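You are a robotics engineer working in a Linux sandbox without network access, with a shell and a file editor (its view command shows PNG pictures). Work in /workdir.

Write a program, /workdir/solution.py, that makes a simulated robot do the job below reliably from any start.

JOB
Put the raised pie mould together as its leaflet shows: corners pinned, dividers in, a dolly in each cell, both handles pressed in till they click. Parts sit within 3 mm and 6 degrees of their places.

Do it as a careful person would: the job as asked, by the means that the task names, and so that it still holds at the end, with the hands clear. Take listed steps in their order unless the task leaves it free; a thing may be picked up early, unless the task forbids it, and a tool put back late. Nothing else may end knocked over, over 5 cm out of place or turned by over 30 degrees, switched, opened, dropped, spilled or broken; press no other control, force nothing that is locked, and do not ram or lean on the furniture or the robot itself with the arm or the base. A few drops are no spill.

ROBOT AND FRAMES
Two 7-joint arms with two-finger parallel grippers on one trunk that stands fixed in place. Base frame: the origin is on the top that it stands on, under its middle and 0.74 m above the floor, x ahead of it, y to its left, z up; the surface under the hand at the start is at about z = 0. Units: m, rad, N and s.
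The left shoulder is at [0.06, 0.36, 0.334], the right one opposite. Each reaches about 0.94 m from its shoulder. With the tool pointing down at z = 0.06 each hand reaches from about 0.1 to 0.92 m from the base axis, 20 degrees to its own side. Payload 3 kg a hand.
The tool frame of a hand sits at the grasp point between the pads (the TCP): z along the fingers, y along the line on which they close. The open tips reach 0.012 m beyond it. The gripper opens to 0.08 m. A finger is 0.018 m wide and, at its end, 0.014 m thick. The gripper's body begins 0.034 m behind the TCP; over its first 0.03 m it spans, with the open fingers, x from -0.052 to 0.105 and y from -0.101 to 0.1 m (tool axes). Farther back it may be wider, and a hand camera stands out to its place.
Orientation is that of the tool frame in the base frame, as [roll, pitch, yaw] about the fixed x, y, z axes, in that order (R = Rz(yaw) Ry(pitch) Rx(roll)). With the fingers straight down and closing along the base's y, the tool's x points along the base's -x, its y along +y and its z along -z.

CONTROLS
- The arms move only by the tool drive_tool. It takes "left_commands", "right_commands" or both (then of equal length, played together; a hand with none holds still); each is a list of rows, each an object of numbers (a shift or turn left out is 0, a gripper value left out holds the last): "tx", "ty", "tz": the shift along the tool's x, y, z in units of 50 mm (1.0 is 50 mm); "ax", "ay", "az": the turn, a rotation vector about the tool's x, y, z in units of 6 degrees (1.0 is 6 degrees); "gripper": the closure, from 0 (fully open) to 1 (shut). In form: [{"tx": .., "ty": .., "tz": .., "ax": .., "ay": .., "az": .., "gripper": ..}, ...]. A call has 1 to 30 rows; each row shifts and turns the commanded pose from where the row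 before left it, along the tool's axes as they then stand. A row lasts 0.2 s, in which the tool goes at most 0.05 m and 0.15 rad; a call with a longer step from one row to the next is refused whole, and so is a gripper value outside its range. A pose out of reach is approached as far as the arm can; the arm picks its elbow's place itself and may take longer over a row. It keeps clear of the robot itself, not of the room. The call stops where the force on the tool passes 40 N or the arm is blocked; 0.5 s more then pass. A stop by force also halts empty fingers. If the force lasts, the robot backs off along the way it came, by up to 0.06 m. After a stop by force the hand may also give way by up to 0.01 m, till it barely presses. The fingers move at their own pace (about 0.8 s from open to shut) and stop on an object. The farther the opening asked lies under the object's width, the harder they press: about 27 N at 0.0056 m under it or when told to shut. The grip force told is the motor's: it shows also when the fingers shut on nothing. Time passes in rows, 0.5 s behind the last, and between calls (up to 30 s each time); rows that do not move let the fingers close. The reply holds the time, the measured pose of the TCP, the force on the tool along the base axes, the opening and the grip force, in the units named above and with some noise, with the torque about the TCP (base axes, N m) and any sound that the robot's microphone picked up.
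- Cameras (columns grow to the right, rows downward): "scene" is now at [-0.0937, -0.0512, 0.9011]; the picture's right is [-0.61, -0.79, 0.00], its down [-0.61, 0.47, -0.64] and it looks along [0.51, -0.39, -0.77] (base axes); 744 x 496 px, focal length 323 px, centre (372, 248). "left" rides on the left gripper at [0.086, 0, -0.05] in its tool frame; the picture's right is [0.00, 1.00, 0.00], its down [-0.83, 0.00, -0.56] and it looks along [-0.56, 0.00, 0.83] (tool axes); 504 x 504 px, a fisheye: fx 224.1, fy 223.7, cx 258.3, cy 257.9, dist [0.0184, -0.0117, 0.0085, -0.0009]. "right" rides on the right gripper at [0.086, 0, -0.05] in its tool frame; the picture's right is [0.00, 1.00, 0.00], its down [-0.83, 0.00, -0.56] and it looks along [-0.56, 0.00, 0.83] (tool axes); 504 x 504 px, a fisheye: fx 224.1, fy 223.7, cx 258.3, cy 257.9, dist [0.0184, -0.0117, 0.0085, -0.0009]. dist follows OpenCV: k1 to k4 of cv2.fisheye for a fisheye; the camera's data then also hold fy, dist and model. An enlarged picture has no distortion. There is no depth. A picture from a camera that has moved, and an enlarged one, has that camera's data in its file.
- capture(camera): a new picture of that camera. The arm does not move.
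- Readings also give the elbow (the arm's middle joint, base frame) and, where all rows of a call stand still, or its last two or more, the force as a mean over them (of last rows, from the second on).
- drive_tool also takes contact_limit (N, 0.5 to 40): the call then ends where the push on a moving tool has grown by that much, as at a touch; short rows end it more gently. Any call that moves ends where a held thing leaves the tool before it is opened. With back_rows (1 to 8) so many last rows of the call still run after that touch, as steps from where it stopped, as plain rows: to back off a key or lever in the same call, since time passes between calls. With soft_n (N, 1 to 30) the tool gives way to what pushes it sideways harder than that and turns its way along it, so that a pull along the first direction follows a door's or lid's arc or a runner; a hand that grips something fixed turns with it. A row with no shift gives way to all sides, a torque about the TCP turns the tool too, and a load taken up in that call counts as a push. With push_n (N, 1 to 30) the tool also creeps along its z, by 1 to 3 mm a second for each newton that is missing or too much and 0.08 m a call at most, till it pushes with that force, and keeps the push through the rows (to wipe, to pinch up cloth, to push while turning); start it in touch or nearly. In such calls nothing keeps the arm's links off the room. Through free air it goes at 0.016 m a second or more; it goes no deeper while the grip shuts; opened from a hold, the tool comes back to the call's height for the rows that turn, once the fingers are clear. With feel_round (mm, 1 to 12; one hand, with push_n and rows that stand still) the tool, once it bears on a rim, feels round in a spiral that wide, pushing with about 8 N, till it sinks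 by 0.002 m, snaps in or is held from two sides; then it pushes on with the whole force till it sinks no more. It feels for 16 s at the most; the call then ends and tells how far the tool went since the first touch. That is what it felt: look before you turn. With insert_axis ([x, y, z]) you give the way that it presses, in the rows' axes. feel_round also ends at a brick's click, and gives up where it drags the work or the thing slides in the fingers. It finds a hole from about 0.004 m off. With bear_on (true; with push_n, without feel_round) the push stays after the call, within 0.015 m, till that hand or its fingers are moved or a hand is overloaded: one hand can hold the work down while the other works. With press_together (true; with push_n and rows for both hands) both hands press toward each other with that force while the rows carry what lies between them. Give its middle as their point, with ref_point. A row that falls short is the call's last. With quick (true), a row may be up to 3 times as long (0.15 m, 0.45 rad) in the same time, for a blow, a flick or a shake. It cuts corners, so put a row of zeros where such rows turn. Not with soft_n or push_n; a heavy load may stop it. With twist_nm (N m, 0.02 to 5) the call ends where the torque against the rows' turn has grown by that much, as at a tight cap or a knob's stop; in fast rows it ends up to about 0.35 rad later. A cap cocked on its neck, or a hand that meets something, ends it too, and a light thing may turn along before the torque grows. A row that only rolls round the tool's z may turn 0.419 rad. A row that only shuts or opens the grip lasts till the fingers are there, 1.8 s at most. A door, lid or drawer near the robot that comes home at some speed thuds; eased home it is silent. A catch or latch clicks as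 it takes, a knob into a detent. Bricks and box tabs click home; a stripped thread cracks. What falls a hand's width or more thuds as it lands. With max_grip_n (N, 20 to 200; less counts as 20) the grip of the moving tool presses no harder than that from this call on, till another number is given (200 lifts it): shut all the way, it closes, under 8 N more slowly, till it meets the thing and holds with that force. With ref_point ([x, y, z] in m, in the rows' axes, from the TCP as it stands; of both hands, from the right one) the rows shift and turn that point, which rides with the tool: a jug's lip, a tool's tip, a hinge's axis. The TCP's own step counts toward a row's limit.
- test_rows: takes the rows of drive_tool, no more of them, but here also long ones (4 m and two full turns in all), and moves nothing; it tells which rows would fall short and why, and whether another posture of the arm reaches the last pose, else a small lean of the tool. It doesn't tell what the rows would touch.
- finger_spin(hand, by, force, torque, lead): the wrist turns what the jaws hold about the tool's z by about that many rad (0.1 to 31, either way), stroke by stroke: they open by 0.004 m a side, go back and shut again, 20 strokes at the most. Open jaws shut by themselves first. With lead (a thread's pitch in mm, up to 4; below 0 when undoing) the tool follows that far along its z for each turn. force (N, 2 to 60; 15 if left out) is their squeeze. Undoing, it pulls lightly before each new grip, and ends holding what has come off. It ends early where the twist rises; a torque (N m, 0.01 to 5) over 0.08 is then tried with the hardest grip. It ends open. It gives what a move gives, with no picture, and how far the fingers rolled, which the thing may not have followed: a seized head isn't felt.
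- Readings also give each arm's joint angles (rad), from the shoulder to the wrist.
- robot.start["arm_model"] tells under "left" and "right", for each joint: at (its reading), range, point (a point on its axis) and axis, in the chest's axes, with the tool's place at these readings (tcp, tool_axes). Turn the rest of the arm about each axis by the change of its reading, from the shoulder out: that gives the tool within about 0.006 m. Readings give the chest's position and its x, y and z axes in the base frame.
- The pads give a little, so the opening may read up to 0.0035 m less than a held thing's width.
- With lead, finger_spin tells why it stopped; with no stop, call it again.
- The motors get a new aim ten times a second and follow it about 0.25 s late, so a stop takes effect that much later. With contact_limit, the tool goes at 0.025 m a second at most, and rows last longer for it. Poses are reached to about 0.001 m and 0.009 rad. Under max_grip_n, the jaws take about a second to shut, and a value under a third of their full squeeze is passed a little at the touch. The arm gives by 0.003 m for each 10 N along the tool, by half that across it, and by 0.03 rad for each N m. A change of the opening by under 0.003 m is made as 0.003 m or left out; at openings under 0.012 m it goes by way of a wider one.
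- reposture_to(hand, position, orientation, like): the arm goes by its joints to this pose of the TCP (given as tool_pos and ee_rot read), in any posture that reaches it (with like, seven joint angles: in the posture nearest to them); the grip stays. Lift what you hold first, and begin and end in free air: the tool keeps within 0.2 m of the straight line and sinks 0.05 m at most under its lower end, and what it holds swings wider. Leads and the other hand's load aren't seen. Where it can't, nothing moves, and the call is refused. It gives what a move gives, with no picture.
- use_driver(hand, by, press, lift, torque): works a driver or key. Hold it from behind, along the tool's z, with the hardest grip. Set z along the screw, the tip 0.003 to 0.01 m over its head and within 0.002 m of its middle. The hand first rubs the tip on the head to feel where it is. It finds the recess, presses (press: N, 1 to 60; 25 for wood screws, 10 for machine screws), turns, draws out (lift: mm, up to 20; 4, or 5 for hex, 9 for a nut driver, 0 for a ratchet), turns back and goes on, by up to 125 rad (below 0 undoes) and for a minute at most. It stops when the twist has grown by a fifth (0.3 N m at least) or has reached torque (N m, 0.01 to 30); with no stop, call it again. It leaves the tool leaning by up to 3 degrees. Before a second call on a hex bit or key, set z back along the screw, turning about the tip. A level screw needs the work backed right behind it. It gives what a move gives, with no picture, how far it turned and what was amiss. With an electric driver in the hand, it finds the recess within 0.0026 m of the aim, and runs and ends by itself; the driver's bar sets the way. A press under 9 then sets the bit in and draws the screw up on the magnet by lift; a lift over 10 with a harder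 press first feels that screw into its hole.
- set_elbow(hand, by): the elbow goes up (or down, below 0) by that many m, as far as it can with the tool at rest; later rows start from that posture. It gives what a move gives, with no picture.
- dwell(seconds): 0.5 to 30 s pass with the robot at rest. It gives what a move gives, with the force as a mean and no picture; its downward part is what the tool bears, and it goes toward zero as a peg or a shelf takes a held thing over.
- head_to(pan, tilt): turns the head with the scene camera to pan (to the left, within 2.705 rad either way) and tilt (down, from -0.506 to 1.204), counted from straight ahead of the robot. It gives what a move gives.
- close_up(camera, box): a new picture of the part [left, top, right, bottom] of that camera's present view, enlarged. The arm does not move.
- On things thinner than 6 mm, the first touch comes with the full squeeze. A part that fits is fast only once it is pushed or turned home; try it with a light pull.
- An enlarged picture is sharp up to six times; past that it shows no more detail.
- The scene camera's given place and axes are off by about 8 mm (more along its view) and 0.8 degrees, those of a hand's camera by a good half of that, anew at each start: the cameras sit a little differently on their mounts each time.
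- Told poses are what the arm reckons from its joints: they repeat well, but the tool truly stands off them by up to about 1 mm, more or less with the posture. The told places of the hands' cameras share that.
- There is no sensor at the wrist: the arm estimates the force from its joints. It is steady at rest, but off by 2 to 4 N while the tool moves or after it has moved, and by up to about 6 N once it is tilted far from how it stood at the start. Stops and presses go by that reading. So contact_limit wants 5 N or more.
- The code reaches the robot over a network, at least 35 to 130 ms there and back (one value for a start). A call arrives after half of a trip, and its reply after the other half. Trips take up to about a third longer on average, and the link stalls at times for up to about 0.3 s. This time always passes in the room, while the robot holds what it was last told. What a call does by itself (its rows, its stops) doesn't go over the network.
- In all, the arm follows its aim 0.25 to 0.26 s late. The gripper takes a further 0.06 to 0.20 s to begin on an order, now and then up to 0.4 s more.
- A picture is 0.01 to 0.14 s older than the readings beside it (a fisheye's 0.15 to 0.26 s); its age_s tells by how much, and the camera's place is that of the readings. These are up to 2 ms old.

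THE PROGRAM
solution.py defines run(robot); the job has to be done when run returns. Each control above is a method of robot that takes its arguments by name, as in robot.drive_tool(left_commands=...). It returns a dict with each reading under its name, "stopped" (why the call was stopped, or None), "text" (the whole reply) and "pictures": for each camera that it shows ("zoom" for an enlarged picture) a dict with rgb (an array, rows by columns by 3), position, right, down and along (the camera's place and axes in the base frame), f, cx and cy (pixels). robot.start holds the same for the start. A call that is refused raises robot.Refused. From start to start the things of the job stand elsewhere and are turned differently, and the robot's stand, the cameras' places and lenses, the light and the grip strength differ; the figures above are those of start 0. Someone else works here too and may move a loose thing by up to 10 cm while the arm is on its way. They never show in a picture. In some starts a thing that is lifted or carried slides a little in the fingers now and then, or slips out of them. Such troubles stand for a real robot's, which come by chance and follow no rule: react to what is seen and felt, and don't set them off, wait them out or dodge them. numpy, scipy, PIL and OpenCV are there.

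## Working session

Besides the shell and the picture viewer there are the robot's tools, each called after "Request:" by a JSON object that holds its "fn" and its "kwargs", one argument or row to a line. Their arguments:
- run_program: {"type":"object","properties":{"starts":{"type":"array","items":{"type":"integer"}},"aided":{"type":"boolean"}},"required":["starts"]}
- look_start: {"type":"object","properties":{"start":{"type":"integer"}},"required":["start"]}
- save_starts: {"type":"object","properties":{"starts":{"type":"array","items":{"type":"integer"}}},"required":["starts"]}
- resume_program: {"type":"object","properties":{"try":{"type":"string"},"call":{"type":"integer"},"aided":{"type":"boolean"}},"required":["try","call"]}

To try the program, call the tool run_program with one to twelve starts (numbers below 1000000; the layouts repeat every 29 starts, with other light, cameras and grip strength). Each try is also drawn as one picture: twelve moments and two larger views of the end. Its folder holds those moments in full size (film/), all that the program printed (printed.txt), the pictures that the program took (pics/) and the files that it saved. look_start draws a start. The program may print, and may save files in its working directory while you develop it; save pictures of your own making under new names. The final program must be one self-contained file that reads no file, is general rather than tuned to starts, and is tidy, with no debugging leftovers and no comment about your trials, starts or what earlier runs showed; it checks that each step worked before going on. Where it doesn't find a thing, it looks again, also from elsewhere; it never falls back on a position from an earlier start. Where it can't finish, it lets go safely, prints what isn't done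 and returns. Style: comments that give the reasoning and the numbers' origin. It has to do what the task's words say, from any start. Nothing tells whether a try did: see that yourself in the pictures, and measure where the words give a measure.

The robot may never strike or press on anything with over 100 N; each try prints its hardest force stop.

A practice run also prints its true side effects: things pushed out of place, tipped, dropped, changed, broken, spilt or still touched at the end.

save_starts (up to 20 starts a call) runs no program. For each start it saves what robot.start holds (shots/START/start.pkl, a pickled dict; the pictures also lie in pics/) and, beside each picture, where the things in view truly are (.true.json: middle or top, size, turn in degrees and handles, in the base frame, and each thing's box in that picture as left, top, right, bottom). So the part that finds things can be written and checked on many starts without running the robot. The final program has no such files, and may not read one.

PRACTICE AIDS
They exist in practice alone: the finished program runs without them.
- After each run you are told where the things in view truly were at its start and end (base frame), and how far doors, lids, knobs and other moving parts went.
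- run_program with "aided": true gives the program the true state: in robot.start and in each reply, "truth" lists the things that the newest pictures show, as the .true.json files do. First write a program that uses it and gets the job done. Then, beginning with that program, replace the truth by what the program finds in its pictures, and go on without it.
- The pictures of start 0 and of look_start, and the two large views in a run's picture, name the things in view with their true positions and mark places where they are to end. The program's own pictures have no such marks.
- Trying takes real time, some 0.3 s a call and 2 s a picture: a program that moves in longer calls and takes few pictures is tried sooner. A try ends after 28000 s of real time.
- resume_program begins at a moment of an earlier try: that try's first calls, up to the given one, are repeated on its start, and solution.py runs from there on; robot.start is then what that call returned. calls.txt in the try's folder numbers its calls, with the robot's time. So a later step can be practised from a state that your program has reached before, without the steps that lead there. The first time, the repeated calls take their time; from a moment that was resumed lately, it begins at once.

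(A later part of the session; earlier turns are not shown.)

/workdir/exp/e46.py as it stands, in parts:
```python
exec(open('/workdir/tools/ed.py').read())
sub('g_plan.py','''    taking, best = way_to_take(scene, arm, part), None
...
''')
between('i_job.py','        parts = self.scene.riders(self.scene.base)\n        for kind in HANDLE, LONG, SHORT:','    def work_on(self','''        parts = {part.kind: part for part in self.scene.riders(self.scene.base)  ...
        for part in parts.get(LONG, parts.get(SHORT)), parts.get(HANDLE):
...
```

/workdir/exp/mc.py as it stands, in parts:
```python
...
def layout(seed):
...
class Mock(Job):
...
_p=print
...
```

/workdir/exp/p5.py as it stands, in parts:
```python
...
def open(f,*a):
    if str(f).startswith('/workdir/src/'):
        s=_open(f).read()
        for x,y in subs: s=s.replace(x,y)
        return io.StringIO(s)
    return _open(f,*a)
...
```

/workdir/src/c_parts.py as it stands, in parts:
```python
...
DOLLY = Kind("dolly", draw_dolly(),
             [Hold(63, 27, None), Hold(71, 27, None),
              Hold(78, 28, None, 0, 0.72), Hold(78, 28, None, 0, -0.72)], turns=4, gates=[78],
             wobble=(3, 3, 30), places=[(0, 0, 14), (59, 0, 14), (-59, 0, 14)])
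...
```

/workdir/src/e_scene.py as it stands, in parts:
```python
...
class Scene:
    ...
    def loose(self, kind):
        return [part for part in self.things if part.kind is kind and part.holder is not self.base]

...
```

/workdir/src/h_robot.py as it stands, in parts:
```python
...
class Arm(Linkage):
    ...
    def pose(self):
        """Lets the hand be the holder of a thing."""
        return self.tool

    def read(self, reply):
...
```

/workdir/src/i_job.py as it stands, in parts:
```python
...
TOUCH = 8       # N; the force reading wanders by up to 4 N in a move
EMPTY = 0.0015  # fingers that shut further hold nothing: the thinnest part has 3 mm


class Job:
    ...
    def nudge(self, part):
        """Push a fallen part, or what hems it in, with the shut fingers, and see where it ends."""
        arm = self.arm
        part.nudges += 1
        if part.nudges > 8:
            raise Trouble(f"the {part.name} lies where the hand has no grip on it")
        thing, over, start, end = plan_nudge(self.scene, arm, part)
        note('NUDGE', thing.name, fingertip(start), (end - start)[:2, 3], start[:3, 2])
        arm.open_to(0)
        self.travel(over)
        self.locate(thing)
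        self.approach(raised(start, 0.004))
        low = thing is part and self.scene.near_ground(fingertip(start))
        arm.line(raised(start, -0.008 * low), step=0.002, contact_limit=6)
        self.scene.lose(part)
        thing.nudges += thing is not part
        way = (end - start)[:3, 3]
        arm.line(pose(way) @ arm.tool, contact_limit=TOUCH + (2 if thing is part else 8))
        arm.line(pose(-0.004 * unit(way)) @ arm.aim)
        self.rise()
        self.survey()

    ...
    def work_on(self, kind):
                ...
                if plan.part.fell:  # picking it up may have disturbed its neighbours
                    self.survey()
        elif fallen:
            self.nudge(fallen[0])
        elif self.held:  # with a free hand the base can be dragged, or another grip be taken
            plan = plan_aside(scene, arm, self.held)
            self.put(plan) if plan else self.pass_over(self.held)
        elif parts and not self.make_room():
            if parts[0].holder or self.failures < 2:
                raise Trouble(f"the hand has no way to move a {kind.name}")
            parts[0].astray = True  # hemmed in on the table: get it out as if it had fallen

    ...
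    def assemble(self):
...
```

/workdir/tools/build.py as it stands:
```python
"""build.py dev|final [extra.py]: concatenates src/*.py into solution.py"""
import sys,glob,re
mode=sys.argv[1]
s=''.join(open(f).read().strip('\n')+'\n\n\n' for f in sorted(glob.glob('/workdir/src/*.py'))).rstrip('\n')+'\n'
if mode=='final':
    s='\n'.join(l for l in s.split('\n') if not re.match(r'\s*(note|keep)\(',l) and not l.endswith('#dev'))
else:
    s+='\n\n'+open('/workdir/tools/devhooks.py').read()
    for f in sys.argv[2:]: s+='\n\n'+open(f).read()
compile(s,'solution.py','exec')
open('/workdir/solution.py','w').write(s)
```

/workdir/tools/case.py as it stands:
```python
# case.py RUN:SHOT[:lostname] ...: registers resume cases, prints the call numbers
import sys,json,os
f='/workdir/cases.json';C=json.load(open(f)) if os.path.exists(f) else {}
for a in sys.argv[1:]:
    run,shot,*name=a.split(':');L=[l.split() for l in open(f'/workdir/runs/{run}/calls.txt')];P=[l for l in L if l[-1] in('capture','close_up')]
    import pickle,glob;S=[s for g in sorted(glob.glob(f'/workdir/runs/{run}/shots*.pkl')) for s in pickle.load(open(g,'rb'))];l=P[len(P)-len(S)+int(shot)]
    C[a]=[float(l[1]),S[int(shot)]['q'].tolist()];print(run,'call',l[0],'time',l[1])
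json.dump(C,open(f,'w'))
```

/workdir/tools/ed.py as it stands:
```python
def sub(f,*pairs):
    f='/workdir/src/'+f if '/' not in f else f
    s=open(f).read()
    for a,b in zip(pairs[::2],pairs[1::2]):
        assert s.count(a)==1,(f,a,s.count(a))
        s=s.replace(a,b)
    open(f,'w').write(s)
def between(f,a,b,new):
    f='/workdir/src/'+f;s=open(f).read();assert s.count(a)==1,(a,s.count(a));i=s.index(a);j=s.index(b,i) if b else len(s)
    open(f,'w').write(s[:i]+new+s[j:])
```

```bash
cd /workdir && cat > exp/mc32.py <<'E'
import sys
sys.argv=['x']
exec(open('/workdir/exp/mc.py').read())
t=time.time();sc=layout(32);j=Mock(sc)
def spy(f):
    def g(*a,**k):
        t0=time.time()
        try: r=f(*a,**k)
        except Trouble as e: _p(f.__name__,'TROUBLE',e,round(time.time()-t0),flush=True);raise
        _p(f.__name__,getattr(r,'cost',r is not None),round(time.time()-t0),j.o,[x.pose[:2,3] for x in sc.loose(DOLLY)],flush=True);return r
    return g
j.plan_rescue=spy(j.plan_rescue);plan_nudge=spy(plan_nudge);j.make_room=spy(j.make_room)
j.assemble();_p(j.o,time.time()-t)
E
OMP_NUM_THREADS=1 timeout 500 python exp/mc32.py 2>&1 | cut -c1-200
```

```text
make_room True 1  [array([ 0.087, -0.508]), array([ 0.462, -0.192]), array([ 0.526, -0.523])]
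make_room True 0  [array([ 0.087, -0.508]), array([ 0.462, -0.192]), array([ 0.526, -0.523])]
make_room True 0  [array([ 0.087, -0.508])]
make_room True 0  ! [array([ 0.087, -0.508])]
make_room True 0  ! ! [array([ 0.087, -0.508])]
plan_rescue False 5  ! ! [array([ 0.087, -0.508])]
plan_nudge TROUBLE the hand has no way to get at the dolly 7
make_room True 0  ! ! ! [array([ 0.087, -0.508])]
make_room True 0  ! ! ! ! [array([ 0.087, -0.508])]
plan_rescue False 4  ! ! ! ! [array([ 0.087, -0.508])]
plan_nudge TROUBLE the hand has no way to get at the dolly 7
make_room True 0  ! ! ! ! ! [array([ 0.087, -0.508])]
make_room True 0  ! ! ! ! ! ! [array([ 0.087, -0.508])]
plan_rescue False 4  ! ! ! ! ! ! [array([ 0.087, -0.508])]
plan_nudge TROUBLE the hand has no way to get at the dolly 7
make_room True 0  ! ! ! ! ! ! ! [array([ 0.087, -0.508])]
make_room True 0  ! ! ! ! ! ! ! ! [array([ 0.087, -0.508])]
plan_rescue False 4  ! ! ! ! ! ! ! ! [array([ 0.087, -0.508])]
plan_nudge TROUBLE the hand has no way to get at the dolly 7
make_room True 0  ! ! ! ! ! ! ! ! ! [array([ 0.087, -0.508])]
make_room True 0  ! ! ! ! ! ! ! ! ! ! [array([ 0.087, -0.508])]
plan_rescue False 4  ! ! ! ! ! ! ! ! ! ! [array([ 0.087, -0.508])]
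make_room True 0  ! ! ! ! ! ! ! ! ! ! ! [array([ 0.087, -0.508])]
make_room True 0  ! ! ! ! ! ! ! ! ! ! ! ! [array([ 0.087, -0.508])]
plan_rescue False 4  ! ! ! ! ! ! ! ! ! ! ! ! [array([ 0.087, -0.508])]
make_room True 0  ! ! ! ! ! ! ! ! ! ! ! ! ! [array([ 0.087, -0.508])]
make_room True 0  ! ! ! ! ! ! ! ! ! ! ! ! ! ! [array([ 0.087, -0.508])]
plan_rescue False 4  ! ! ! ! ! ! ! ! ! ! ! ! ! ! [array([ 0.087, -0.508])]
make_room True 0  ! ! ! ! ! ! ! ! ! ! ! ! ! ! ! [array([ 0.087, -0.508])]
make_room True 0  ! ! ! ! ! ! ! ! ! ! ! ! ! ! ! ! [array([ 0.087, -0.508])]
plan_rescue False 4  ! ! ! ! ! ! ! ! ! ! ! ! ! ! ! ! [array([ 0.087, -0.508])]
make_room True 0  ! ! ! ! ! ! ! ! ! ! ! ! ! ! ! ! ! [array([ 0.087, -0.508])]
make_room True 0  ! ! ! ! ! ! ! ! ! ! ! ! ! ! ! ! ! ! [array([ 0.087, -0.508])]
plan_rescue False 4  ! ! ! ! ! ! ! ! ! ! ! ! ! ! ! ! ! ! [array([ 0.087, -0.508])]
make_room True 0  ! ! ! ! ! ! ! ! ! ! ! ! ! ! ! ! ! ! ! [array([ 0.087, -0.508])]
make_room True 0  ! ! ! ! ! ! ! ! ! ! ! ! ! ! ! ! ! ! ! ! [array([ 0.087, -0.508])]
plan_rescue False 4  ! ! ! ! ! ! ! ! ! ! ! ! ! ! ! ! ! ! ! ! [array([ 0.087, -0.508])]
make_room True 0  ! ! ! ! ! ! ! ! ! ! ! ! ! ! ! ! ! ! ! ! ! [array([ 0.087, -0.508])]
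make_room True 0  ! ! ! ! ! ! ! ! ! ! ! ! ! ! ! ! ! ! ! ! ! ! [array([ 0.087, -0.508])]
plan_rescue False 4  ! ! ! ! ! ! ! ! ! ! ! ! ! ! ! ! ! ! ! ! ! ! [array([ 0.087, -0.508])]
make_room True 0  ! ! ! ! ! ! ! ! ! ! ! ! ! ! ! ! ! ! ! ! ! ! ! [array([ 0.087, -0.508])]
make_room True 0  ! ! ! ! ! ! ! ! ! ! ! ! ! ! ! ! ! ! ! ! ! ! ! ! [array([ 0.087, -0.508])]
plan_rescue False 4  ! ! ! ! ! ! ! ! ! ! ! ! ! ! ! ! ! ! ! ! ! ! ! ! [array([ 0.087, -0.508])]
make_room True 0  ! ! ! ! ! ! ! ! ! ! ! ! ! ! ! ! ! ! ! ! ! ! ! ! ! [array([ 0.087, -0.508])]
make_room True 0  ! ! ! ! ! ! ! ! ! ! ! ! ! ! ! ! ! ! ! ! ! ! ! ! ! ! [array([ 0.087, -0.508])]
plan_rescue False 4  ! ! ! ! ! ! ! ! ! ! ! ! ! ! ! ! ! ! ! ! ! ! ! ! ! ! [array([ 0.087, -0.508])]
make_room True 0  ! ! ! ! ! ! ! ! ! ! ! ! ! ! ! ! ! ! ! ! ! ! ! ! ! ! ! [array([ 0.087, -0.508])]
make_room True 0  ! ! ! ! ! ! ! ! ! ! ! ! ! ! ! ! ! ! ! ! ! ! ! ! ! ! ! ! [array([ 0.087, -0.508])]
plan_rescue False 4  ! ! ! ! ! ! ! ! ! ! ! ! ! ! ! ! ! ! ! ! ! ! ! ! ! ! ! ! [array([ 0.087, -0.508])]
make_room True 0  ! ! ! ! ! ! ! ! ! ! ! ! ! ! ! ! ! ! ! ! ! ! ! ! ! ! ! ! ! [array([ 0.087, -0.508])]
make_room True 0  ! ! ! ! ! ! ! ! ! ! ! ! ! ! ! ! ! ! ! ! ! ! ! ! ! ! ! ! ! ! [array([ 0.087, -0.508])]
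plan_rescue False 4  ! ! ! ! ! ! ! ! ! ! ! ! ! ! ! ! ! ! ! ! ! ! ! ! ! ! ! ! ! ! [array([ 0.087, -0.508])]
make_room True 0  ! ! ! ! ! ! ! ! ! ! ! ! ! ! ! ! ! ! ! ! ! ! ! ! ! ! ! ! ! ! ! [array([ 0.087, -0.508])]
make_room True 0  ! ! ! ! ! ! ! ! ! ! ! ! ! ! ! ! ! ! ! ! ! ! ! ! ! ! ! ! ! ! ! ! [array([ 0.087, -0.508])]
plan_rescue False 4  ! ! ! ! ! ! ! ! ! ! ! ! ! ! ! ! ! ! ! ! ! ! ! ! ! ! ! ! ! ! ! ! [array([ 0.087, -0.508])]
make_room True 0  ! ! ! ! ! ! ! ! ! ! ! ! ! ! ! ! ! ! ! ! ! ! ! ! ! ! ! ! ! ! ! ! ! [array([ 0.087, -0.508])]
make_room True 0  ! ! ! ! ! ! ! ! ! ! ! ! ! ! ! ! ! ! ! ! ! ! ! ! ! ! ! ! ! ! ! ! ! ! [array([ 0.087, -0.508])]
plan_rescue False 4  ! ! ! ! ! ! ! ! ! ! ! ! ! ! ! ! ! ! ! ! ! ! ! ! ! ! ! ! ! ! ! ! ! ! [array([ 0.087, -0.508])]
make_room True 0  ! ! ! ! ! ! ! ! ! ! ! ! ! ! ! ! ! ! ! ! ! ! ! ! ! ! ! ! ! ! ! ! ! ! ! [array([ 0.087, -0.508])]
make_room True 0  ! ! ! ! ! ! ! ! ! ! ! ! ! ! ! ! ! ! ! ! ! ! ! ! ! ! ! ! ! ! ! ! ! ! ! ! [array([ 0.087, -0.508])]
plan_rescue False 4  ! ! ! ! ! ! ! ! ! ! ! ! ! ! ! ! ! ! ! ! ! ! ! ! ! ! ! ! ! ! ! ! ! ! ! ! [array([ 0.087, -0.508])]
make_room True 0  ! ! ! ! ! ! ! ! ! ! ! ! ! ! ! ! ! ! ! ! ! ! ! ! ! ! ! ! ! ! ! ! ! ! ! ! ! [array([ 0.087, -0.508])]
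make_room True 0  ! ! ! ! ! ! ! ! ! ! ! ! ! ! ! ! ! ! ! ! ! ! ! ! ! ! ! ! ! ! ! ! ! ! ! ! ! ! [array([ 0.087, -0.508])]
plan_rescue False 4  ! ! ! ! ! ! ! ! ! ! ! ! ! ! ! ! ! ! ! ! ! ! ! ! ! ! ! ! ! ! ! ! ! ! ! ! ! ! [array([ 0.087, -0.508])]
make_room True 0  ! ! ! ! ! ! ! ! ! ! ! ! ! ! ! ! ! ! ! ! ! ! ! ! ! ! ! ! ! ! ! ! ! ! ! ! ! ! ! [array([ 0.087, -0.508])]
make_room True 0  ! ! ! ! ! ! ! ! ! ! ! ! ! ! ! ! ! ! ! ! ! ! ! ! ! ! ! ! ! ! ! ! ! ! ! ! ! ! ! ! [array([ 0.087, -0.508])]
plan_rescue False 4  ! ! ! ! ! ! ! ! ! ! ! ! ! ! ! ! ! ! ! ! ! ! ! ! ! ! ! ! ! ! ! ! ! ! ! ! ! ! ! ! [array([ 0.087, -0.508])]
make_room True 0  ! ! ! ! ! ! ! ! ! ! ! ! ! ! ! ! ! ! ! ! ! ! ! ! ! ! ! ! ! ! ! ! ! ! ! ! ! ! ! ! ! [array([ 0.087, -0.508])]
make_room True 0  ! ! ! ! ! ! ! ! ! ! ! ! ! ! ! ! ! ! ! ! ! ! ! ! ! ! ! ! ! ! ! ! ! ! ! ! ! ! ! ! ! ! [array([ 0.087, -0.508])]
plan_rescue False 4  ! ! ! ! ! ! ! ! ! ! ! ! ! ! ! ! ! ! ! ! ! ! ! ! ! ! ! ! ! ! ! ! ! ! ! ! ! ! ! ! ! ! [array([ 0.087, -0.508])]
make_room True 0  ! ! ! ! ! ! ! ! ! ! ! ! ! ! ! ! ! ! ! ! ! ! ! ! ! ! ! ! ! ! ! ! ! ! ! ! ! ! ! ! ! ! ! [array([ 0.087, -0.508])]
make_room True 0  ! ! ! ! ! ! ! ! ! ! ! ! ! ! ! ! ! ! ! ! ! ! ! ! ! ! ! ! ! ! ! ! ! ! ! ! ! ! ! ! ! ! ! ! [array([ 0.087, -0.508])]
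plan_rescue False 4  ! ! ! ! ! ! ! ! ! ! ! ! ! ! ! ! ! ! ! ! ! ! ! ! ! ! ! ! ! ! ! ! ! ! ! ! ! ! ! ! ! ! ! ! [array([ 0.087, -0.508])]
make_room True 0  ! ! ! ! ! ! ! ! ! ! ! ! ! ! ! ! ! ! ! ! ! ! ! ! ! ! ! ! ! ! ! ! ! ! ! ! ! ! ! ! ! ! ! ! ! [array([ 0.087, -0.508])]
make_room True 0  ! ! ! ! ! ! ! ! ! ! ! ! ! ! ! ! ! ! ! ! ! ! ! ! ! ! ! ! ! ! ! ! ! ! ! ! ! ! ! ! ! ! ! ! ! ! [array([ 0.087, -0.508])]
plan_rescue False 4  ! ! ! ! ! ! ! ! ! ! ! ! ! ! ! ! ! ! ! ! ! ! ! ! ! ! ! ! ! ! ! ! ! ! ! ! ! ! ! ! ! ! ! ! ! ! [array([ 0.087, -0.508])]
make_room True 0  ! ! ! ! ! ! ! ! ! ! ! ! ! ! ! ! ! ! ! ! ! ! ! ! ! ! ! ! ! ! ! ! ! ! ! ! ! ! ! ! ! ! ! ! ! ! ! [array([ 0.087, -0.508])]
make_room True 0  ! ! ! ! ! ! ! ! ! ! ! ! ! ! ! ! ! ! ! ! ! ! ! ! ! ! ! ! ! ! ! ! ! ! ! ! ! ! ! ! ! ! ! ! ! ! ! ! [array([ 0.087, -0.508])]
plan_rescue False 4  ! ! ! ! ! ! ! ! ! ! ! ! ! ! ! ! ! ! ! ! ! ! ! ! ! ! ! ! ! ! ! ! ! ! ! ! ! ! ! ! ! ! ! ! ! ! ! ! [array([ 0.087, -0.508])]
make_room True 0  ! ! ! ! ! ! ! ! ! ! ! ! ! ! ! ! ! ! ! ! ! ! ! ! ! ! ! ! ! ! ! ! ! ! ! ! ! ! ! ! ! ! ! ! ! ! ! ! ! [array([ 0.087, -0.508])]
make_room True 0  ! ! ! ! ! ! ! ! ! ! ! ! ! ! ! ! ! ! ! ! ! ! ! ! ! ! ! ! ! ! ! ! ! ! ! ! ! ! ! ! ! ! ! ! ! ! ! ! ! ! [array([ 0.087, -0.508])]
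plan_rescue False 4  ! ! ! ! ! ! ! ! ! ! ! ! ! ! ! ! ! ! ! ! ! ! ! ! ! ! ! ! ! ! ! ! ! ! ! ! ! ! ! ! ! ! ! ! ! ! ! ! ! ! [array([ 0.087, -0.508])]
make_room True 0  ! ! ! ! ! ! ! ! ! ! ! ! ! ! ! ! ! ! ! ! ! ! ! ! ! ! ! ! ! ! ! ! ! ! ! ! ! ! ! ! ! ! ! ! ! ! ! ! ! ! ! [array([ 0.087, -0.508])]
make_room True 0  ! ! ! ! ! ! ! ! ! ! ! ! ! ! ! ! ! ! ! ! ! ! ! ! ! ! ! ! ! ! ! ! ! ! ! ! ! ! ! ! ! ! ! ! ! ! ! ! ! ! ! ! [array([ 0.087, -0.508])]
plan_rescue False 4  ! ! ! ! ! ! ! ! ! ! ! ! ! ! ! ! ! ! ! ! ! ! ! ! ! ! ! ! ! ! ! ! ! ! ! ! ! ! ! ! ! ! ! ! ! ! ! ! ! ! ! ! [array([ 0.087, -0.508])]
make_room True 0  ! ! ! ! ! ! ! ! ! ! ! ! ! ! ! ! ! ! ! ! ! ! ! ! ! ! ! ! ! ! ! ! ! ! ! ! ! ! ! ! ! ! ! ! ! ! ! ! ! ! ! ! ! [array([ 0.087, -0.508])]
make_room True 0  ! ! ! ! ! ! ! ! ! ! ! ! ! ! ! ! ! ! ! ! ! ! ! ! ! ! ! ! ! ! ! ! ! ! ! ! ! ! ! ! ! ! ! ! ! ! ! ! ! ! ! ! ! ! [array([ 0.087, -0.508])]
plan_rescue False 4  ! ! ! ! ! ! ! ! ! ! ! ! ! ! ! ! ! ! ! ! ! ! ! ! ! ! ! ! ! ! ! ! ! ! ! ! ! ! ! ! ! ! ! ! ! ! ! ! ! ! ! ! ! ! [array([ 0.087, -0.508])]
make_room True 0  ! ! ! ! ! ! ! ! ! ! ! ! ! ! ! ! ! ! ! ! ! ! ! ! ! ! ! ! ! ! ! ! ! ! ! ! ! ! ! ! ! ! ! ! ! ! ! ! ! ! ! ! ! ! ! [array([ 0.087, -0.508])]
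make_room True 0  ! ! ! ! ! ! ! ! ! ! ! ! ! ! ! ! ! ! ! ! ! ! ! ! ! ! ! ! ! ! ! ! ! ! ! ! ! ! ! ! ! ! ! ! ! ! ! ! ! ! ! ! ! ! ! ! [array([ 0.087, -0.508])]
plan_rescue False 4  ! ! ! ! ! ! ! ! ! ! ! ! ! ! ! ! ! ! ! ! ! ! ! ! ! ! ! ! ! ! ! ! ! ! ! ! ! ! ! ! ! ! ! ! ! ! ! ! ! ! ! ! ! ! ! ! [array([ 0.087, -0.508])]
make_room True 0  ! ! ! ! ! ! ! ! ! ! ! ! ! ! ! ! ! ! ! ! ! ! ! ! ! ! ! ! ! ! ! ! ! ! ! ! ! ! ! ! ! ! ! ! ! ! ! ! ! ! ! ! ! ! ! ! ! [array([ 0.087, -0.508])]
make_room True 0  ! ! ! ! ! ! ! ! ! ! ! ! ! ! ! ! ! ! ! ! ! ! ! ! ! ! ! ! ! ! ! ! ! ! ! ! ! ! ! ! ! ! ! ! ! ! ! ! ! ! ! ! ! ! ! ! ! ! [array([ 0.087, -0.508])]
plan_rescue False 4  ! ! ! ! ! ! ! ! ! ! ! ! ! ! ! ! ! ! ! ! ! ! ! ! ! ! ! ! ! ! ! ! ! ! ! ! ! ! ! ! ! ! ! ! ! ! ! ! ! ! ! ! ! ! ! ! ! ! [array([ 0.087, -0.508])]
make_room True 0  ! ! ! ! ! ! ! ! ! ! ! ! ! ! ! ! ! ! ! ! ! ! ! ! ! ! ! ! ! ! ! ! ! ! ! ! ! ! ! ! ! ! ! ! ! ! ! ! ! ! ! ! ! ! ! ! ! ! ! [array([ 0.087, -0.508])]
make_room True 0  ! ! ! ! ! ! ! ! ! ! ! ! ! ! ! ! ! ! ! ! ! ! ! ! ! ! ! ! ! ! ! ! ! ! ! ! ! ! ! ! ! ! ! ! ! ! ! ! ! ! ! ! ! ! ! ! ! ! ! ! [array([ 0.087, -0.508])]
plan_rescue False 4  ! ! ! ! ! ! ! ! ! ! ! ! ! ! ! ! ! ! ! ! ! ! ! ! ! ! ! ! ! ! ! ! ! ! ! ! ! ! ! ! ! ! ! ! ! ! ! ! ! ! ! ! ! ! ! ! ! ! ! ! [array([ 0.087, -0.508])]
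make_room True 0  ! ! ! ! ! ! ! ! ! ! ! ! ! ! ! ! ! ! ! ! ! ! ! ! ! ! ! ! ! ! ! ! ! ! ! ! ! ! ! ! ! ! ! ! ! ! ! ! ! ! ! ! ! ! ! ! ! ! ! ! ! [array([ 0.087, -0.508])]
make_room True 0  ! ! ! ! ! ! ! ! ! ! ! ! ! ! ! ! ! ! ! ! ! ! ! ! ! ! ! ! ! ! ! ! ! ! ! ! ! ! ! ! ! ! ! ! ! ! ! ! ! ! ! ! ! ! ! ! ! ! ! ! ! ! [array([ 0.087, -0.508])]
plan_rescue False 4  ! ! ! ! ! ! ! ! ! ! ! ! ! ! ! ! ! ! ! ! ! ! ! ! ! ! ! ! ! ! ! ! ! ! ! ! ! ! ! ! ! ! ! ! ! ! ! ! ! ! ! ! ! ! ! ! ! ! ! ! ! ! [array([ 0.087, -0.508])]
make_room True 0  ! ! ! ! ! ! ! ! ! ! ! ! ! ! ! ! ! ! ! ! ! ! ! ! ! ! ! ! ! ! ! ! ! ! ! ! ! ! ! ! ! ! ! ! ! ! ! ! ! ! ! ! ! ! ! ! ! ! ! ! ! ! ! [array([ 0.087, -0.508])]
make_room True 0  ! ! ! ! ! ! ! ! ! ! ! ! ! ! ! ! ! ! ! ! ! ! ! ! ! ! ! ! ! ! ! ! ! ! ! ! ! ! ! ! ! ! ! ! ! ! ! ! ! ! ! ! ! ! ! ! ! ! ! ! ! ! ! ! [array([ 0.087, -0.508])]
plan_rescue False 4  ! ! ! ! ! ! ! ! ! ! ! ! ! ! ! ! ! ! ! ! ! ! ! ! ! ! ! ! ! ! ! ! ! ! ! ! ! ! ! ! ! ! ! ! ! ! ! ! ! ! ! ! ! ! ! ! ! ! ! ! ! ! ! ! [array([ 0.087, -0.508])]
make_room True 0  ! ! ! ! ! ! ! ! ! ! ! ! ! ! ! ! ! ! ! ! ! ! ! ! ! ! ! ! ! ! ! ! ! ! ! ! ! ! ! ! ! ! ! ! ! ! ! ! ! ! ! ! ! ! ! ! ! ! ! ! ! ! ! ! ! [array([ 0.087, -0.508])]
make_room True 0  ! ! ! ! ! ! ! ! ! ! ! ! ! ! ! ! ! ! ! ! ! ! ! ! ! ! ! ! ! ! ! ! ! ! ! ! ! ! ! ! ! ! ! ! ! ! ! ! ! ! ! ! ! ! ! ! ! ! ! ! ! ! ! ! ! ! [array([ 0.087, -0.508])]
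plan_rescue False 4  ! ! ! ! ! ! ! ! ! ! ! ! ! ! ! ! ! ! ! ! ! ! ! ! ! ! ! ! ! ! ! ! ! ! ! ! ! ! ! ! ! ! ! ! ! ! ! ! ! ! ! ! ! ! ! ! ! ! ! ! ! ! ! ! ! ! [array([ 0.087, -0.508])]
make_room True 0  ! ! ! ! ! ! ! ! ! ! ! ! ! ! ! ! ! ! ! ! ! ! ! ! ! ! ! ! ! ! ! ! ! ! ! ! ! ! ! ! ! ! ! ! ! ! ! ! ! ! ! ! ! ! ! ! ! ! ! ! ! ! ! ! ! ! ! [array([ 0.087, -0.508])]
make_room True 0  ! ! ! ! ! ! ! ! ! ! ! ! ! ! ! ! ! ! ! ! ! ! ! ! ! ! ! ! ! ! ! ! ! ! ! ! ! ! ! ! ! ! ! ! ! ! ! ! ! ! ! ! ! ! ! ! ! ! ! ! ! ! ! ! ! ! ! ! [array([ 0.087, -0.508])]
plan_rescue False 4  ! ! ! ! ! ! ! ! ! ! ! ! ! ! ! ! ! ! ! ! ! ! ! ! ! ! ! ! ! ! ! ! ! ! ! ! ! ! ! ! ! ! ! ! ! ! ! ! ! ! ! ! ! ! ! ! ! ! ! ! ! ! ! ! ! ! ! ! [array([ 0.087, -0.508])]
make_room True 0  ! ! ! ! ! ! ! ! ! ! ! ! ! ! ! ! ! ! ! ! ! ! ! ! ! ! ! ! ! ! ! ! ! ! ! ! ! ! ! ! ! ! ! ! ! ! ! ! ! ! ! ! ! ! ! ! ! ! ! ! ! ! ! ! ! ! ! ! ! [array([ 0.087, -0.508])]
make_room True 0  ! ! ! ! ! ! ! ! ! ! ! ! ! ! ! ! ! ! ! ! ! ! ! ! ! ! ! ! ! ! ! ! ! ! ! ! ! ! ! ! ! ! ! ! ! ! ! ! ! ! ! ! ! ! ! ! ! ! ! ! ! ! ! ! ! ! ! ! ! ! [array([ 0.087, -0.508])]
plan_rescue False 4  ! ! ! ! ! ! ! ! ! ! ! ! ! ! ! ! ! ! ! ! ! ! ! ! ! ! ! ! ! ! ! ! ! ! ! ! ! ! ! ! ! ! ! ! ! ! ! ! ! ! ! ! ! ! ! ! ! ! ! ! ! ! ! ! ! ! ! ! ! ! [array([ 0.087, -0.508])]
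make_room True 0  ! ! ! ! ! ! ! ! ! ! ! ! ! ! ! ! ! ! ! ! ! ! ! ! ! ! ! ! ! ! ! ! ! ! ! ! ! ! ! ! ! ! ! ! ! ! ! ! ! ! ! ! ! ! ! ! ! ! ! ! ! ! ! ! ! ! ! ! ! ! ! [array([ 0.087, -0.508])]
make_room True 0  ! ! ! ! ! ! ! ! ! ! ! ! ! ! ! ! ! ! ! ! ! ! ! ! ! ! ! ! ! ! ! ! ! ! ! ! ! ! ! ! ! ! ! ! ! ! ! ! ! ! ! ! ! ! ! ! ! ! ! ! ! ! ! ! ! ! ! ! ! ! ! ! [array([ 0.087, -0.508])]
plan_rescue False 4  ! ! ! ! ! ! ! ! ! ! ! ! ! ! ! ! ! ! ! ! ! ! ! ! ! ! ! ! ! ! ! ! ! ! ! ! ! ! ! ! ! ! ! ! ! ! ! ! ! ! ! ! ! ! ! ! ! ! ! ! ! ! ! ! ! ! ! ! ! ! ! ! [array([ 0.087, -0.508])]
make_room True 0  ! ! ! ! ! ! ! ! ! ! ! ! ! ! ! ! ! ! ! ! ! ! ! ! ! ! ! ! ! ! ! ! ! ! ! ! ! ! ! ! ! ! ! ! ! ! ! ! ! ! ! ! ! ! ! ! ! ! ! ! ! ! ! ! ! ! ! ! ! ! ! ! ! [array([ 0.087, -0.508])]
make_room True 0  ! ! ! ! ! ! ! ! ! ! ! ! ! ! ! ! ! ! ! ! ! ! ! ! ! ! ! ! ! ! ! ! ! ! ! ! ! ! ! ! ! ! ! ! ! ! ! ! ! ! ! ! ! ! ! ! ! ! ! ! ! ! ! ! ! ! ! ! ! ! ! ! ! ! [array([ 0.087, -0.508])]
plan_rescue False 4  ! ! ! ! ! ! ! ! ! ! ! ! ! ! ! ! ! ! ! ! ! ! ! ! ! ! ! ! ! ! ! ! ! ! ! ! ! ! ! ! ! ! ! ! ! ! ! ! ! ! ! ! ! ! ! ! ! ! ! ! ! ! ! ! ! ! ! ! ! ! ! ! ! ! [array([ 0.087, -0.508])]
make_room True 0  ! ! ! ! ! ! ! ! ! ! ! ! ! ! ! ! ! ! ! ! ! ! ! ! ! ! ! ! ! ! ! ! ! ! ! ! ! ! ! ! ! ! ! ! ! ! ! ! ! ! ! ! ! ! ! ! ! ! ! ! ! ! ! ! ! ! ! ! ! ! ! ! ! ! ! [array([ 0.087, -0.508])]
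make_room True 0  ! ! ! ! ! ! ! ! ! ! ! ! ! ! ! ! ! ! ! ! ! ! ! ! ! ! ! ! ! ! ! ! ! ! ! ! ! ! ! ! ! ! ! ! ! ! ! ! ! ! ! ! ! ! ! ! ! ! ! ! ! ! ! ! ! ! ! ! ! ! ! ! ! ! ! ! [array([ 0.087, -0.508])]
plan_rescue False 4  ! ! ! ! ! ! ! ! ! ! ! ! ! ! ! ! ! ! ! ! ! ! ! ! ! ! ! ! ! ! ! ! ! ! ! ! ! ! ! ! ! ! ! ! ! ! ! ! ! ! ! ! ! ! ! ! ! ! ! ! ! ! ! ! ! ! ! ! ! ! ! ! ! ! ! ! [array([ 0.087, -0.508])]
make_room True 0  ! ! ! ! ! ! ! ! ! ! ! ! ! ! ! ! ! ! ! ! ! ! ! ! ! ! ! ! ! ! ! ! ! ! ! ! ! ! ! ! ! ! ! ! ! ! ! ! ! ! ! ! ! ! ! ! ! ! ! ! ! ! ! ! ! ! ! ! ! ! ! ! ! ! ! ! ! [array([ 0.087, -0.508])]
make_room True 0  ! ! ! ! ! ! ! ! ! ! ! ! ! ! ! ! ! ! ! ! ! ! ! ! ! ! ! ! ! ! ! ! ! ! ! ! ! ! ! ! ! ! ! ! ! ! ! ! ! ! ! ! ! ! ! ! ! ! ! ! ! ! ! ! ! ! ! ! ! ! ! ! ! ! ! ! ! ! [array([ 0.087, -0.508])]
plan_rescue False 4  ! ! ! ! ! ! ! ! ! ! ! ! ! ! ! ! ! ! ! ! ! ! ! ! ! ! ! ! ! ! ! ! ! ! ! ! ! ! ! ! ! ! ! ! ! ! ! ! ! ! ! ! ! ! ! ! ! ! ! ! ! ! ! ! ! ! ! ! ! ! ! ! ! ! ! ! ! ! [array([ 0.087, -0.508]
make_room True 0  ! ! ! ! ! ! ! ! ! ! ! ! ! ! ! ! ! ! ! ! ! ! ! ! ! ! ! ! ! ! ! ! ! ! ! ! ! ! ! ! ! ! ! ! ! ! ! ! ! ! ! ! ! ! ! ! ! ! ! ! ! ! ! ! ! ! ! ! ! ! ! ! ! ! ! ! ! ! ! [array([ 0.087, -0.508])
make_room True 0  ! ! ! ! ! ! ! ! ! ! ! ! ! ! ! ! ! ! ! ! ! ! ! ! ! ! ! ! ! ! ! ! ! ! ! ! ! ! ! ! ! ! ! ! ! ! ! ! ! ! ! ! ! ! ! ! ! ! ! ! ! ! ! ! ! ! ! ! ! ! ! ! ! ! ! ! ! ! ! ! [array([ 0.087, -0.508
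plan_rescue False 4  ! ! ! ! ! ! ! ! ! ! ! ! ! ! ! ! ! ! ! ! ! ! ! ! ! ! ! ! ! ! ! ! ! ! ! ! ! ! ! ! ! ! ! ! ! ! ! ! ! ! ! ! ! ! ! ! ! ! ! ! ! ! ! ! ! ! ! ! ! ! ! ! ! ! ! ! ! ! ! ! [array([ 0.087, -0.
make_room True 0  ! ! ! ! ! ! ! ! ! ! ! ! ! ! ! ! ! ! ! ! ! ! ! ! ! ! ! ! ! ! ! ! ! ! ! ! ! ! ! ! ! ! ! ! ! ! ! ! ! ! ! ! ! ! ! ! ! ! ! ! ! ! ! ! ! ! ! ! ! ! ! ! ! ! ! ! ! ! ! ! ! [array([ 0.087, -0.5
make_room True 0  ! ! ! ! ! ! ! ! ! ! ! ! ! ! ! ! ! ! ! ! ! ! ! ! ! ! ! ! ! ! ! ! ! ! ! ! ! ! ! ! ! ! ! ! ! ! ! ! ! ! ! ! ! ! ! ! ! ! ! ! ! ! ! ! ! ! ! ! ! ! ! ! ! ! ! ! ! ! ! ! ! ! [array([ 0.087, -0
plan_rescue False 4  ! ! ! ! ! ! ! ! ! ! ! ! ! ! ! ! ! ! ! ! ! ! ! ! ! ! ! ! ! ! ! ! ! ! ! ! ! ! ! ! ! ! ! ! ! ! ! ! ! ! ! ! ! ! ! ! ! ! ! ! ! ! ! ! ! ! ! ! ! ! ! ! ! ! ! ! ! ! ! ! ! ! [array([ 0.087,
make_room True 0  ! ! ! ! ! ! ! ! ! ! ! ! ! ! ! ! ! ! ! ! ! ! ! ! ! ! ! ! ! ! ! ! ! ! ! ! ! ! ! ! ! ! ! ! ! ! ! ! ! ! ! ! ! ! ! ! ! ! ! ! ! ! ! ! ! ! ! ! ! ! ! ! ! ! ! ! ! ! ! ! ! ! ! [array([ 0.087, 
make_room True 0  ! ! ! ! ! ! ! ! ! ! ! ! ! ! ! ! ! ! ! ! ! ! ! ! ! ! ! ! ! ! ! ! ! ! ! ! ! ! ! ! ! ! ! ! ! ! ! ! ! ! ! ! ! ! ! ! ! ! ! ! ! ! ! ! ! ! ! ! ! ! ! ! ! ! ! ! ! ! ! ! ! ! ! ! [array([ 0.087
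plan_rescue False 4  ! ! ! ! ! ! ! ! ! ! ! ! ! ! ! ! ! ! ! ! ! ! ! ! ! ! ! ! ! ! ! ! ! ! ! ! ! ! ! ! ! ! ! ! ! ! ! ! ! ! ! ! ! ! ! ! ! ! ! ! ! ! ! ! ! ! ! ! ! ! ! ! ! ! ! ! ! ! ! ! ! ! ! ! [array([ 0.
make_room True 0  ! ! ! ! ! ! ! ! ! ! ! ! ! ! ! ! ! ! ! ! ! ! ! ! ! ! ! ! ! ! ! ! ! ! ! ! ! ! ! ! ! ! ! ! ! ! ! ! ! ! ! ! ! ! ! ! ! ! ! ! ! ! ! ! ! ! ! ! ! ! ! ! ! ! ! ! ! ! ! ! ! ! ! ! ! [array([ 0.0
make_room True 0  ! ! ! ! ! ! ! ! ! ! ! ! ! ! ! ! ! ! ! ! ! ! ! ! ! ! ! ! ! ! ! ! ! ! ! ! ! ! ! ! ! ! ! ! ! ! ! ! ! ! ! ! ! ! ! ! ! ! ! ! ! ! ! ! ! ! ! ! ! ! ! ! ! ! ! ! ! ! ! ! ! ! ! ! ! ! [array([ 0
plan_rescue False 4  ! ! ! ! ! ! ! ! ! ! ! ! ! ! ! ! ! ! ! ! ! ! ! ! ! ! ! ! ! ! ! ! ! ! ! ! ! ! ! ! ! ! ! ! ! ! ! ! ! ! ! ! ! ! ! ! ! ! ! ! ! ! ! ! ! ! ! ! ! ! ! ! ! ! ! ! ! ! ! ! ! ! ! ! ! ! [array(
make_room True 0  ! ! ! ! ! ! ! ! ! ! ! ! ! ! ! ! ! ! ! ! ! ! ! ! ! ! ! ! ! ! ! ! ! ! ! ! ! ! ! ! ! ! ! ! ! ! ! ! ! ! ! ! ! ! ! ! ! ! ! ! ! ! ! ! ! ! ! ! ! ! ! ! ! ! ! ! ! ! ! ! ! ! ! ! ! ! ! [array([
make_room True 0  ! ! ! ! ! ! ! ! ! ! ! ! ! ! ! ! ! ! ! ! ! ! ! ! ! ! ! ! ! ! ! ! ! ! ! ! ! ! ! ! ! ! ! ! ! ! ! ! ! ! ! ! ! ! ! ! ! ! ! ! ! ! ! ! ! ! ! ! ! ! ! ! ! ! ! ! ! ! ! ! ! ! ! ! ! ! ! ! [array
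plan_rescue False 4  ! ! ! ! ! ! ! ! ! ! ! ! ! ! ! ! ! ! ! ! ! ! ! ! ! ! ! ! ! ! ! ! ! ! ! ! ! ! ! ! ! ! ! ! ! ! ! ! ! ! ! ! ! ! ! ! ! ! ! ! ! ! ! ! ! ! ! ! ! ! ! ! ! ! ! ! ! ! ! ! ! ! ! ! ! ! ! ! [ar
make_room True 0  ! ! ! ! ! ! ! ! ! ! ! ! ! ! ! ! ! ! ! ! ! ! ! ! ! ! ! ! ! ! ! ! ! ! ! ! ! ! ! ! ! ! ! ! ! ! ! ! ! ! ! ! ! ! ! ! ! ! ! ! ! ! ! ! ! ! ! ! ! ! ! ! ! ! ! ! ! ! ! ! ! ! ! ! ! ! ! ! ! [arr
make_room True 0  ! ! ! ! ! ! ! ! ! ! ! ! ! ! ! ! ! ! ! ! ! ! ! ! ! ! ! ! ! ! ! ! ! ! ! ! ! ! ! ! ! ! ! ! ! ! ! ! ! ! ! ! ! ! ! ! ! ! ! ! ! ! ! ! ! ! ! ! ! ! ! ! ! ! ! ! ! ! ! ! ! ! ! ! ! ! ! ! ! ! [a
plan_rescue False 4  ! ! ! ! ! ! ! ! ! ! ! ! ! ! ! ! ! ! ! ! ! ! ! ! ! ! ! ! ! ! ! ! ! ! ! ! ! ! ! ! ! ! ! ! ! ! ! ! ! ! ! ! ! ! ! ! ! ! ! ! ! ! ! ! ! ! ! ! ! ! ! ! ! ! ! ! ! ! ! ! ! ! ! ! ! ! ! ! ! !
make_room True 0  ! ! ! ! ! ! ! ! ! ! ! ! ! ! ! ! ! ! ! ! ! ! ! ! ! ! ! ! ! ! ! ! ! ! ! ! ! ! ! ! ! ! ! ! ! ! ! ! ! ! ! ! ! ! ! ! ! ! ! ! ! ! ! ! ! ! ! ! ! ! ! ! ! ! ! ! ! ! ! ! ! ! ! ! ! ! ! ! ! ! ! 
make_room True 0  ! ! ! ! ! ! ! ! ! ! ! ! ! ! ! ! ! ! ! ! ! ! ! ! ! ! ! ! ! ! ! ! ! ! ! ! ! ! ! ! ! ! ! ! ! ! ! ! ! ! ! ! ! ! ! ! ! ! ! ! ! ! ! ! ! ! ! ! ! ! ! ! ! ! ! ! ! ! ! ! ! ! ! ! ! ! ! ! ! ! ! 
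plan_rescue False 4  ! ! ! ! ! ! ! ! ! ! ! ! ! ! ! ! ! ! ! ! ! ! ! ! ! ! ! ! ! ! ! ! ! ! ! ! ! ! ! ! ! ! ! ! ! ! ! ! ! ! ! ! ! ! ! ! ! ! ! ! ! ! ! ! ! ! ! ! ! ! ! ! ! ! ! ! ! ! ! ! ! ! ! ! ! ! ! ! ! !
make_room True 0  ! ! ! ! ! ! ! ! ! ! ! ! ! ! ! ! ! ! ! ! ! ! ! ! ! ! ! ! ! ! ! ! ! ! ! ! ! ! ! ! ! ! ! ! ! ! ! ! ! ! ! ! ! ! ! ! ! ! ! ! ! ! ! ! ! ! ! ! ! ! ! ! ! ! ! ! ! ! ! ! ! ! ! ! ! ! ! ! ! ! ! 
make_room True 0  ! ! ! ! ! ! ! ! ! ! ! ! ! ! ! ! ! ! ! ! ! ! ! ! ! ! ! ! ! ! ! ! ! ! ! ! ! ! ! ! ! ! ! ! ! ! ! ! ! ! ! ! ! ! ! ! ! ! ! ! ! ! ! ! ! ! ! ! ! ! ! ! ! ! ! ! ! ! ! ! ! ! ! ! ! ! ! ! ! ! ! 
plan_rescue False 4  ! ! ! ! ! ! ! ! ! ! ! ! ! ! ! ! ! ! ! ! ! ! ! ! ! ! ! ! ! ! ! ! ! ! ! ! ! ! ! ! ! ! ! ! ! ! ! ! ! ! ! ! ! ! ! ! ! ! ! ! ! ! ! ! ! ! ! ! ! ! ! ! ! ! ! ! ! ! ! ! ! ! ! ! ! ! ! ! ! !
make_room True 0  ! ! ! ! ! ! ! ! ! ! ! ! ! ! ! ! ! ! ! ! ! ! ! ! ! ! ! ! ! ! ! ! ! ! ! ! ! ! ! ! ! ! ! ! ! ! ! ! ! ! ! ! ! ! ! ! ! ! ! ! ! ! ! ! ! ! ! ! ! ! ! ! ! ! ! ! ! ! ! ! ! ! ! ! ! ! ! ! ! ! ! 
make_room True 0  ! ! ! ! ! ! ! ! ! ! ! ! ! ! ! ! ! ! ! ! ! ! ! ! ! ! ! ! ! ! ! ! ! ! ! ! ! ! ! ! ! ! ! ! ! ! ! ! ! ! ! ! ! ! ! ! ! ! ! ! ! ! ! ! ! ! ! ! ! ! ! ! ! ! ! ! ! ! ! ! ! ! ! ! ! ! ! ! ! ! ! 
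plan_rescue False 4  ! ! ! ! ! ! ! ! ! ! ! ! ! ! ! ! ! ! ! ! ! ! ! ! ! ! ! ! ! ! ! ! ! ! ! ! ! ! ! ! ! ! ! ! ! ! ! ! ! ! ! ! ! ! ! ! ! ! ! ! ! ! ! ! ! ! ! ! ! ! ! ! ! ! ! ! ! ! ! ! ! ! ! ! ! ! ! ! ! !
make_room True 0  ! ! ! ! ! ! ! ! ! ! ! ! ! ! ! ! ! ! ! ! ! ! ! ! ! ! ! ! ! ! ! ! ! ! ! ! ! ! ! ! ! ! ! ! ! ! ! ! ! ! ! ! ! ! ! ! ! ! ! ! ! ! ! ! ! ! ! ! ! ! ! ! ! ! ! ! ! ! ! ! ! ! ! ! ! ! ! ! ! ! ! 
make_room True 0  ! ! ! ! ! ! ! ! ! ! ! ! ! ! ! ! ! ! ! ! ! ! ! ! ! ! ! ! ! ! ! ! ! ! ! ! ! ! ! ! ! ! ! ! ! ! ! ! ! ! ! ! ! ! ! ! ! ! ! ! ! ! ! ! ! ! ! ! ! ! ! ! ! ! ! ! ! ! ! ! ! ! ! ! ! ! ! ! ! ! ! 
plan_rescue False 4  ! ! ! ! ! ! ! ! ! ! ! ! ! ! ! ! ! ! ! ! ! ! ! ! ! ! ! ! ! ! ! ! ! ! ! ! ! ! ! ! ! ! ! ! ! ! ! ! ! ! ! ! ! ! ! ! ! ! ! ! ! ! ! ! ! ! ! ! ! ! ! ! ! ! ! ! ! ! ! ! ! ! ! ! ! ! ! ! ! !
make_room True 0  ! ! ! ! ! ! ! ! ! ! ! ! ! ! ! ! ! ! ! ! ! ! ! ! ! ! ! ! ! ! ! ! ! ! ! ! ! ! ! ! ! ! ! ! ! ! ! ! ! ! ! ! ! ! ! ! ! ! ! ! ! ! ! ! ! ! ! ! ! ! ! ! ! ! ! ! ! ! ! ! ! ! ! ! ! ! ! ! ! ! ! 
make_room True 0  ! ! ! ! ! ! ! ! ! ! ! ! ! ! ! ! ! ! ! ! ! ! ! ! ! ! ! ! ! ! ! ! ! ! ! ! ! ! ! ! ! ! ! ! ! ! ! ! ! ! ! ! ! ! ! ! ! ! ! ! ! ! ! ! ! ! ! ! ! ! ! ! ! ! ! ! ! ! ! ! ! ! ! ! ! ! ! ! ! ! ! 
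plan_rescue False 4  ! ! ! ! ! ! ! ! ! ! ! ! ! ! ! ! ! ! ! ! ! ! ! ! ! ! ! ! ! ! ! ! ! ! ! ! ! ! ! ! ! ! ! ! ! ! ! ! ! ! ! ! ! ! ! ! ! ! ! ! ! ! ! ! ! ! ! ! ! ! ! ! ! ! ! ! ! ! ! ! ! ! ! ! ! ! ! ! ! !
make_room True 0  ! ! ! ! ! ! ! ! ! ! ! ! ! ! ! ! ! ! ! ! ! ! ! ! ! ! ! ! ! ! ! ! ! ! ! ! ! ! ! ! ! ! ! ! ! ! ! ! ! ! ! ! ! ! ! ! ! ! ! ! ! ! ! ! ! ! ! ! ! ! ! ! ! ! ! ! ! ! ! ! ! ! ! ! ! ! ! ! ! ! ! 
make_room True 0  ! ! ! ! ! ! ! ! ! ! ! ! ! ! ! ! ! ! ! ! ! ! ! ! ! ! ! ! ! ! ! ! ! ! ! ! ! ! ! ! ! ! ! ! ! ! ! ! ! ! ! ! ! ! ! ! ! ! ! ! ! ! ! ! ! ! ! ! ! ! ! ! ! ! ! ! ! ! ! ! ! ! ! ! ! ! ! ! ! ! ! 
plan_rescue False 4  ! ! ! ! ! ! ! ! ! ! ! ! ! ! ! ! ! ! ! ! ! ! ! ! ! ! ! ! ! ! ! ! ! ! ! ! ! ! ! ! ! ! ! ! ! ! ! ! ! ! ! ! ! ! ! ! ! ! ! ! ! ! ! ! ! ! ! ! ! ! ! ! ! ! ! ! ! ! ! ! ! ! ! ! ! ! ! ! ! !
make_room True 0  ! ! ! ! ! ! ! ! ! ! ! ! ! ! ! ! ! ! ! ! ! ! ! ! ! ! ! ! ! ! ! ! ! ! ! ! ! ! ! ! ! ! ! ! ! ! ! ! ! ! ! ! ! ! ! ! ! ! ! ! ! ! ! ! ! ! ! ! ! ! ! ! ! ! ! ! ! ! ! ! ! ! ! ! ! ! ! ! ! ! ! 
make_room True 0  ! ! ! ! ! ! ! ! ! ! ! ! ! ! ! ! ! ! ! ! ! ! ! ! ! ! ! ! ! ! ! ! ! ! ! ! ! ! ! ! ! ! ! ! ! ! ! ! ! ! ! ! ! ! ! ! ! ! ! ! ! ! ! ! ! ! ! ! ! ! ! ! ! ! ! ! ! ! ! ! ! ! ! ! ! ! ! ! ! ! ! 
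plan_rescue False 4  ! ! ! ! ! ! ! ! ! ! ! ! ! ! ! ! ! ! ! ! ! ! ! ! ! ! ! ! ! ! ! ! ! ! ! ! ! ! ! ! ! ! ! ! ! ! ! ! ! ! ! ! ! ! ! ! ! ! ! ! ! ! ! ! ! ! ! ! ! ! ! ! ! ! ! ! ! ! ! ! ! ! ! ! ! ! ! ! ! !
make_room True 0  ! ! ! ! ! ! ! ! ! ! ! ! ! ! ! ! ! ! ! ! ! ! ! ! ! ! ! ! ! ! ! ! ! ! ! ! ! ! ! ! ! ! ! ! ! ! ! ! ! ! ! ! ! ! ! ! ! ! ! ! ! ! ! ! ! ! ! ! ! ! ! ! ! ! ! ! ! ! ! ! ! ! ! ! ! ! ! ! ! ! ! 
make_room True 0  ! ! ! ! ! ! ! ! ! ! ! ! ! ! ! ! ! ! ! ! ! ! ! ! ! ! ! ! ! ! ! ! ! ! ! ! ! ! ! ! ! ! ! ! ! ! ! ! ! ! ! ! ! ! ! ! ! ! ! ! ! ! ! ! ! ! ! ! ! ! ! ! ! ! ! ! ! ! ! ! ! ! ! ! ! ! ! ! ! ! ! 
plan_rescue False 4  ! ! ! ! ! ! ! ! ! ! ! ! ! ! ! ! ! ! ! ! ! ! ! ! ! ! ! ! ! ! ! ! ! ! ! ! ! ! ! ! ! ! ! ! ! ! ! ! ! ! ! ! ! ! ! ! ! ! ! ! ! ! ! ! ! ! ! ! ! ! ! ! ! ! ! ! ! ! ! ! ! ! ! ! ! ! ! ! ! !
make_room True 0  ! ! ! ! ! ! ! ! ! ! ! ! ! ! ! ! ! ! ! ! ! ! ! ! ! ! ! ! ! ! ! ! ! ! ! ! ! ! ! ! ! ! ! ! ! ! ! ! ! ! ! ! ! ! ! ! ! ! ! ! ! ! ! ! ! ! ! ! ! ! ! ! ! ! ! ! ! ! ! ! ! ! ! ! ! ! ! ! ! ! ! 
make_room True 0  ! ! ! ! ! ! ! ! ! ! ! ! ! ! ! ! ! ! ! ! ! ! ! ! ! ! ! ! ! ! ! ! ! ! ! ! ! ! ! ! ! ! ! ! ! ! ! ! ! ! ! ! ! ! ! ! ! ! ! ! ! ! ! ! ! ! ! ! ! ! ! ! ! ! ! ! ! ! ! ! ! ! ! ! ! ! ! ! ! ! ! 
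plan_rescue False 4  ! ! ! ! ! ! ! ! ! ! ! ! ! ! ! ! ! ! ! ! ! ! ! ! ! ! ! ! ! ! ! ! ! ! ! ! ! ! ! ! ! ! ! ! ! ! ! ! ! ! ! ! ! ! ! ! ! ! ! ! ! ! ! ! ! ! ! ! ! ! ! ! ! ! ! ! ! ! ! ! ! ! ! ! ! ! ! ! ! !
```

```bash
cd /workdir && cat > /tmp/e3.py <<'E'
exec(open('/workdir/tools/ed.py').read())
sub('i_job.py','''            if parts[0].holder or self.failures < 2:
''','''            if parts[0].holder or parts[0].nudges > NUDGES or self.failures < 2:
''','''        if part.nudges > 8:
''','''        if part.nudges > NUDGES:
''','''the thinnest part has 3 mm
''','''the thinnest part has 3 mm
NUDGES = 8      # pushes after which a part counts as out of reach
''')
E
python /tmp/e3.py; python tools/case.py 059_start211:102; python tools/build.py dev tools/resume.py exp/x9.py
```

```text
059_start211 call 439 time 811.6
```

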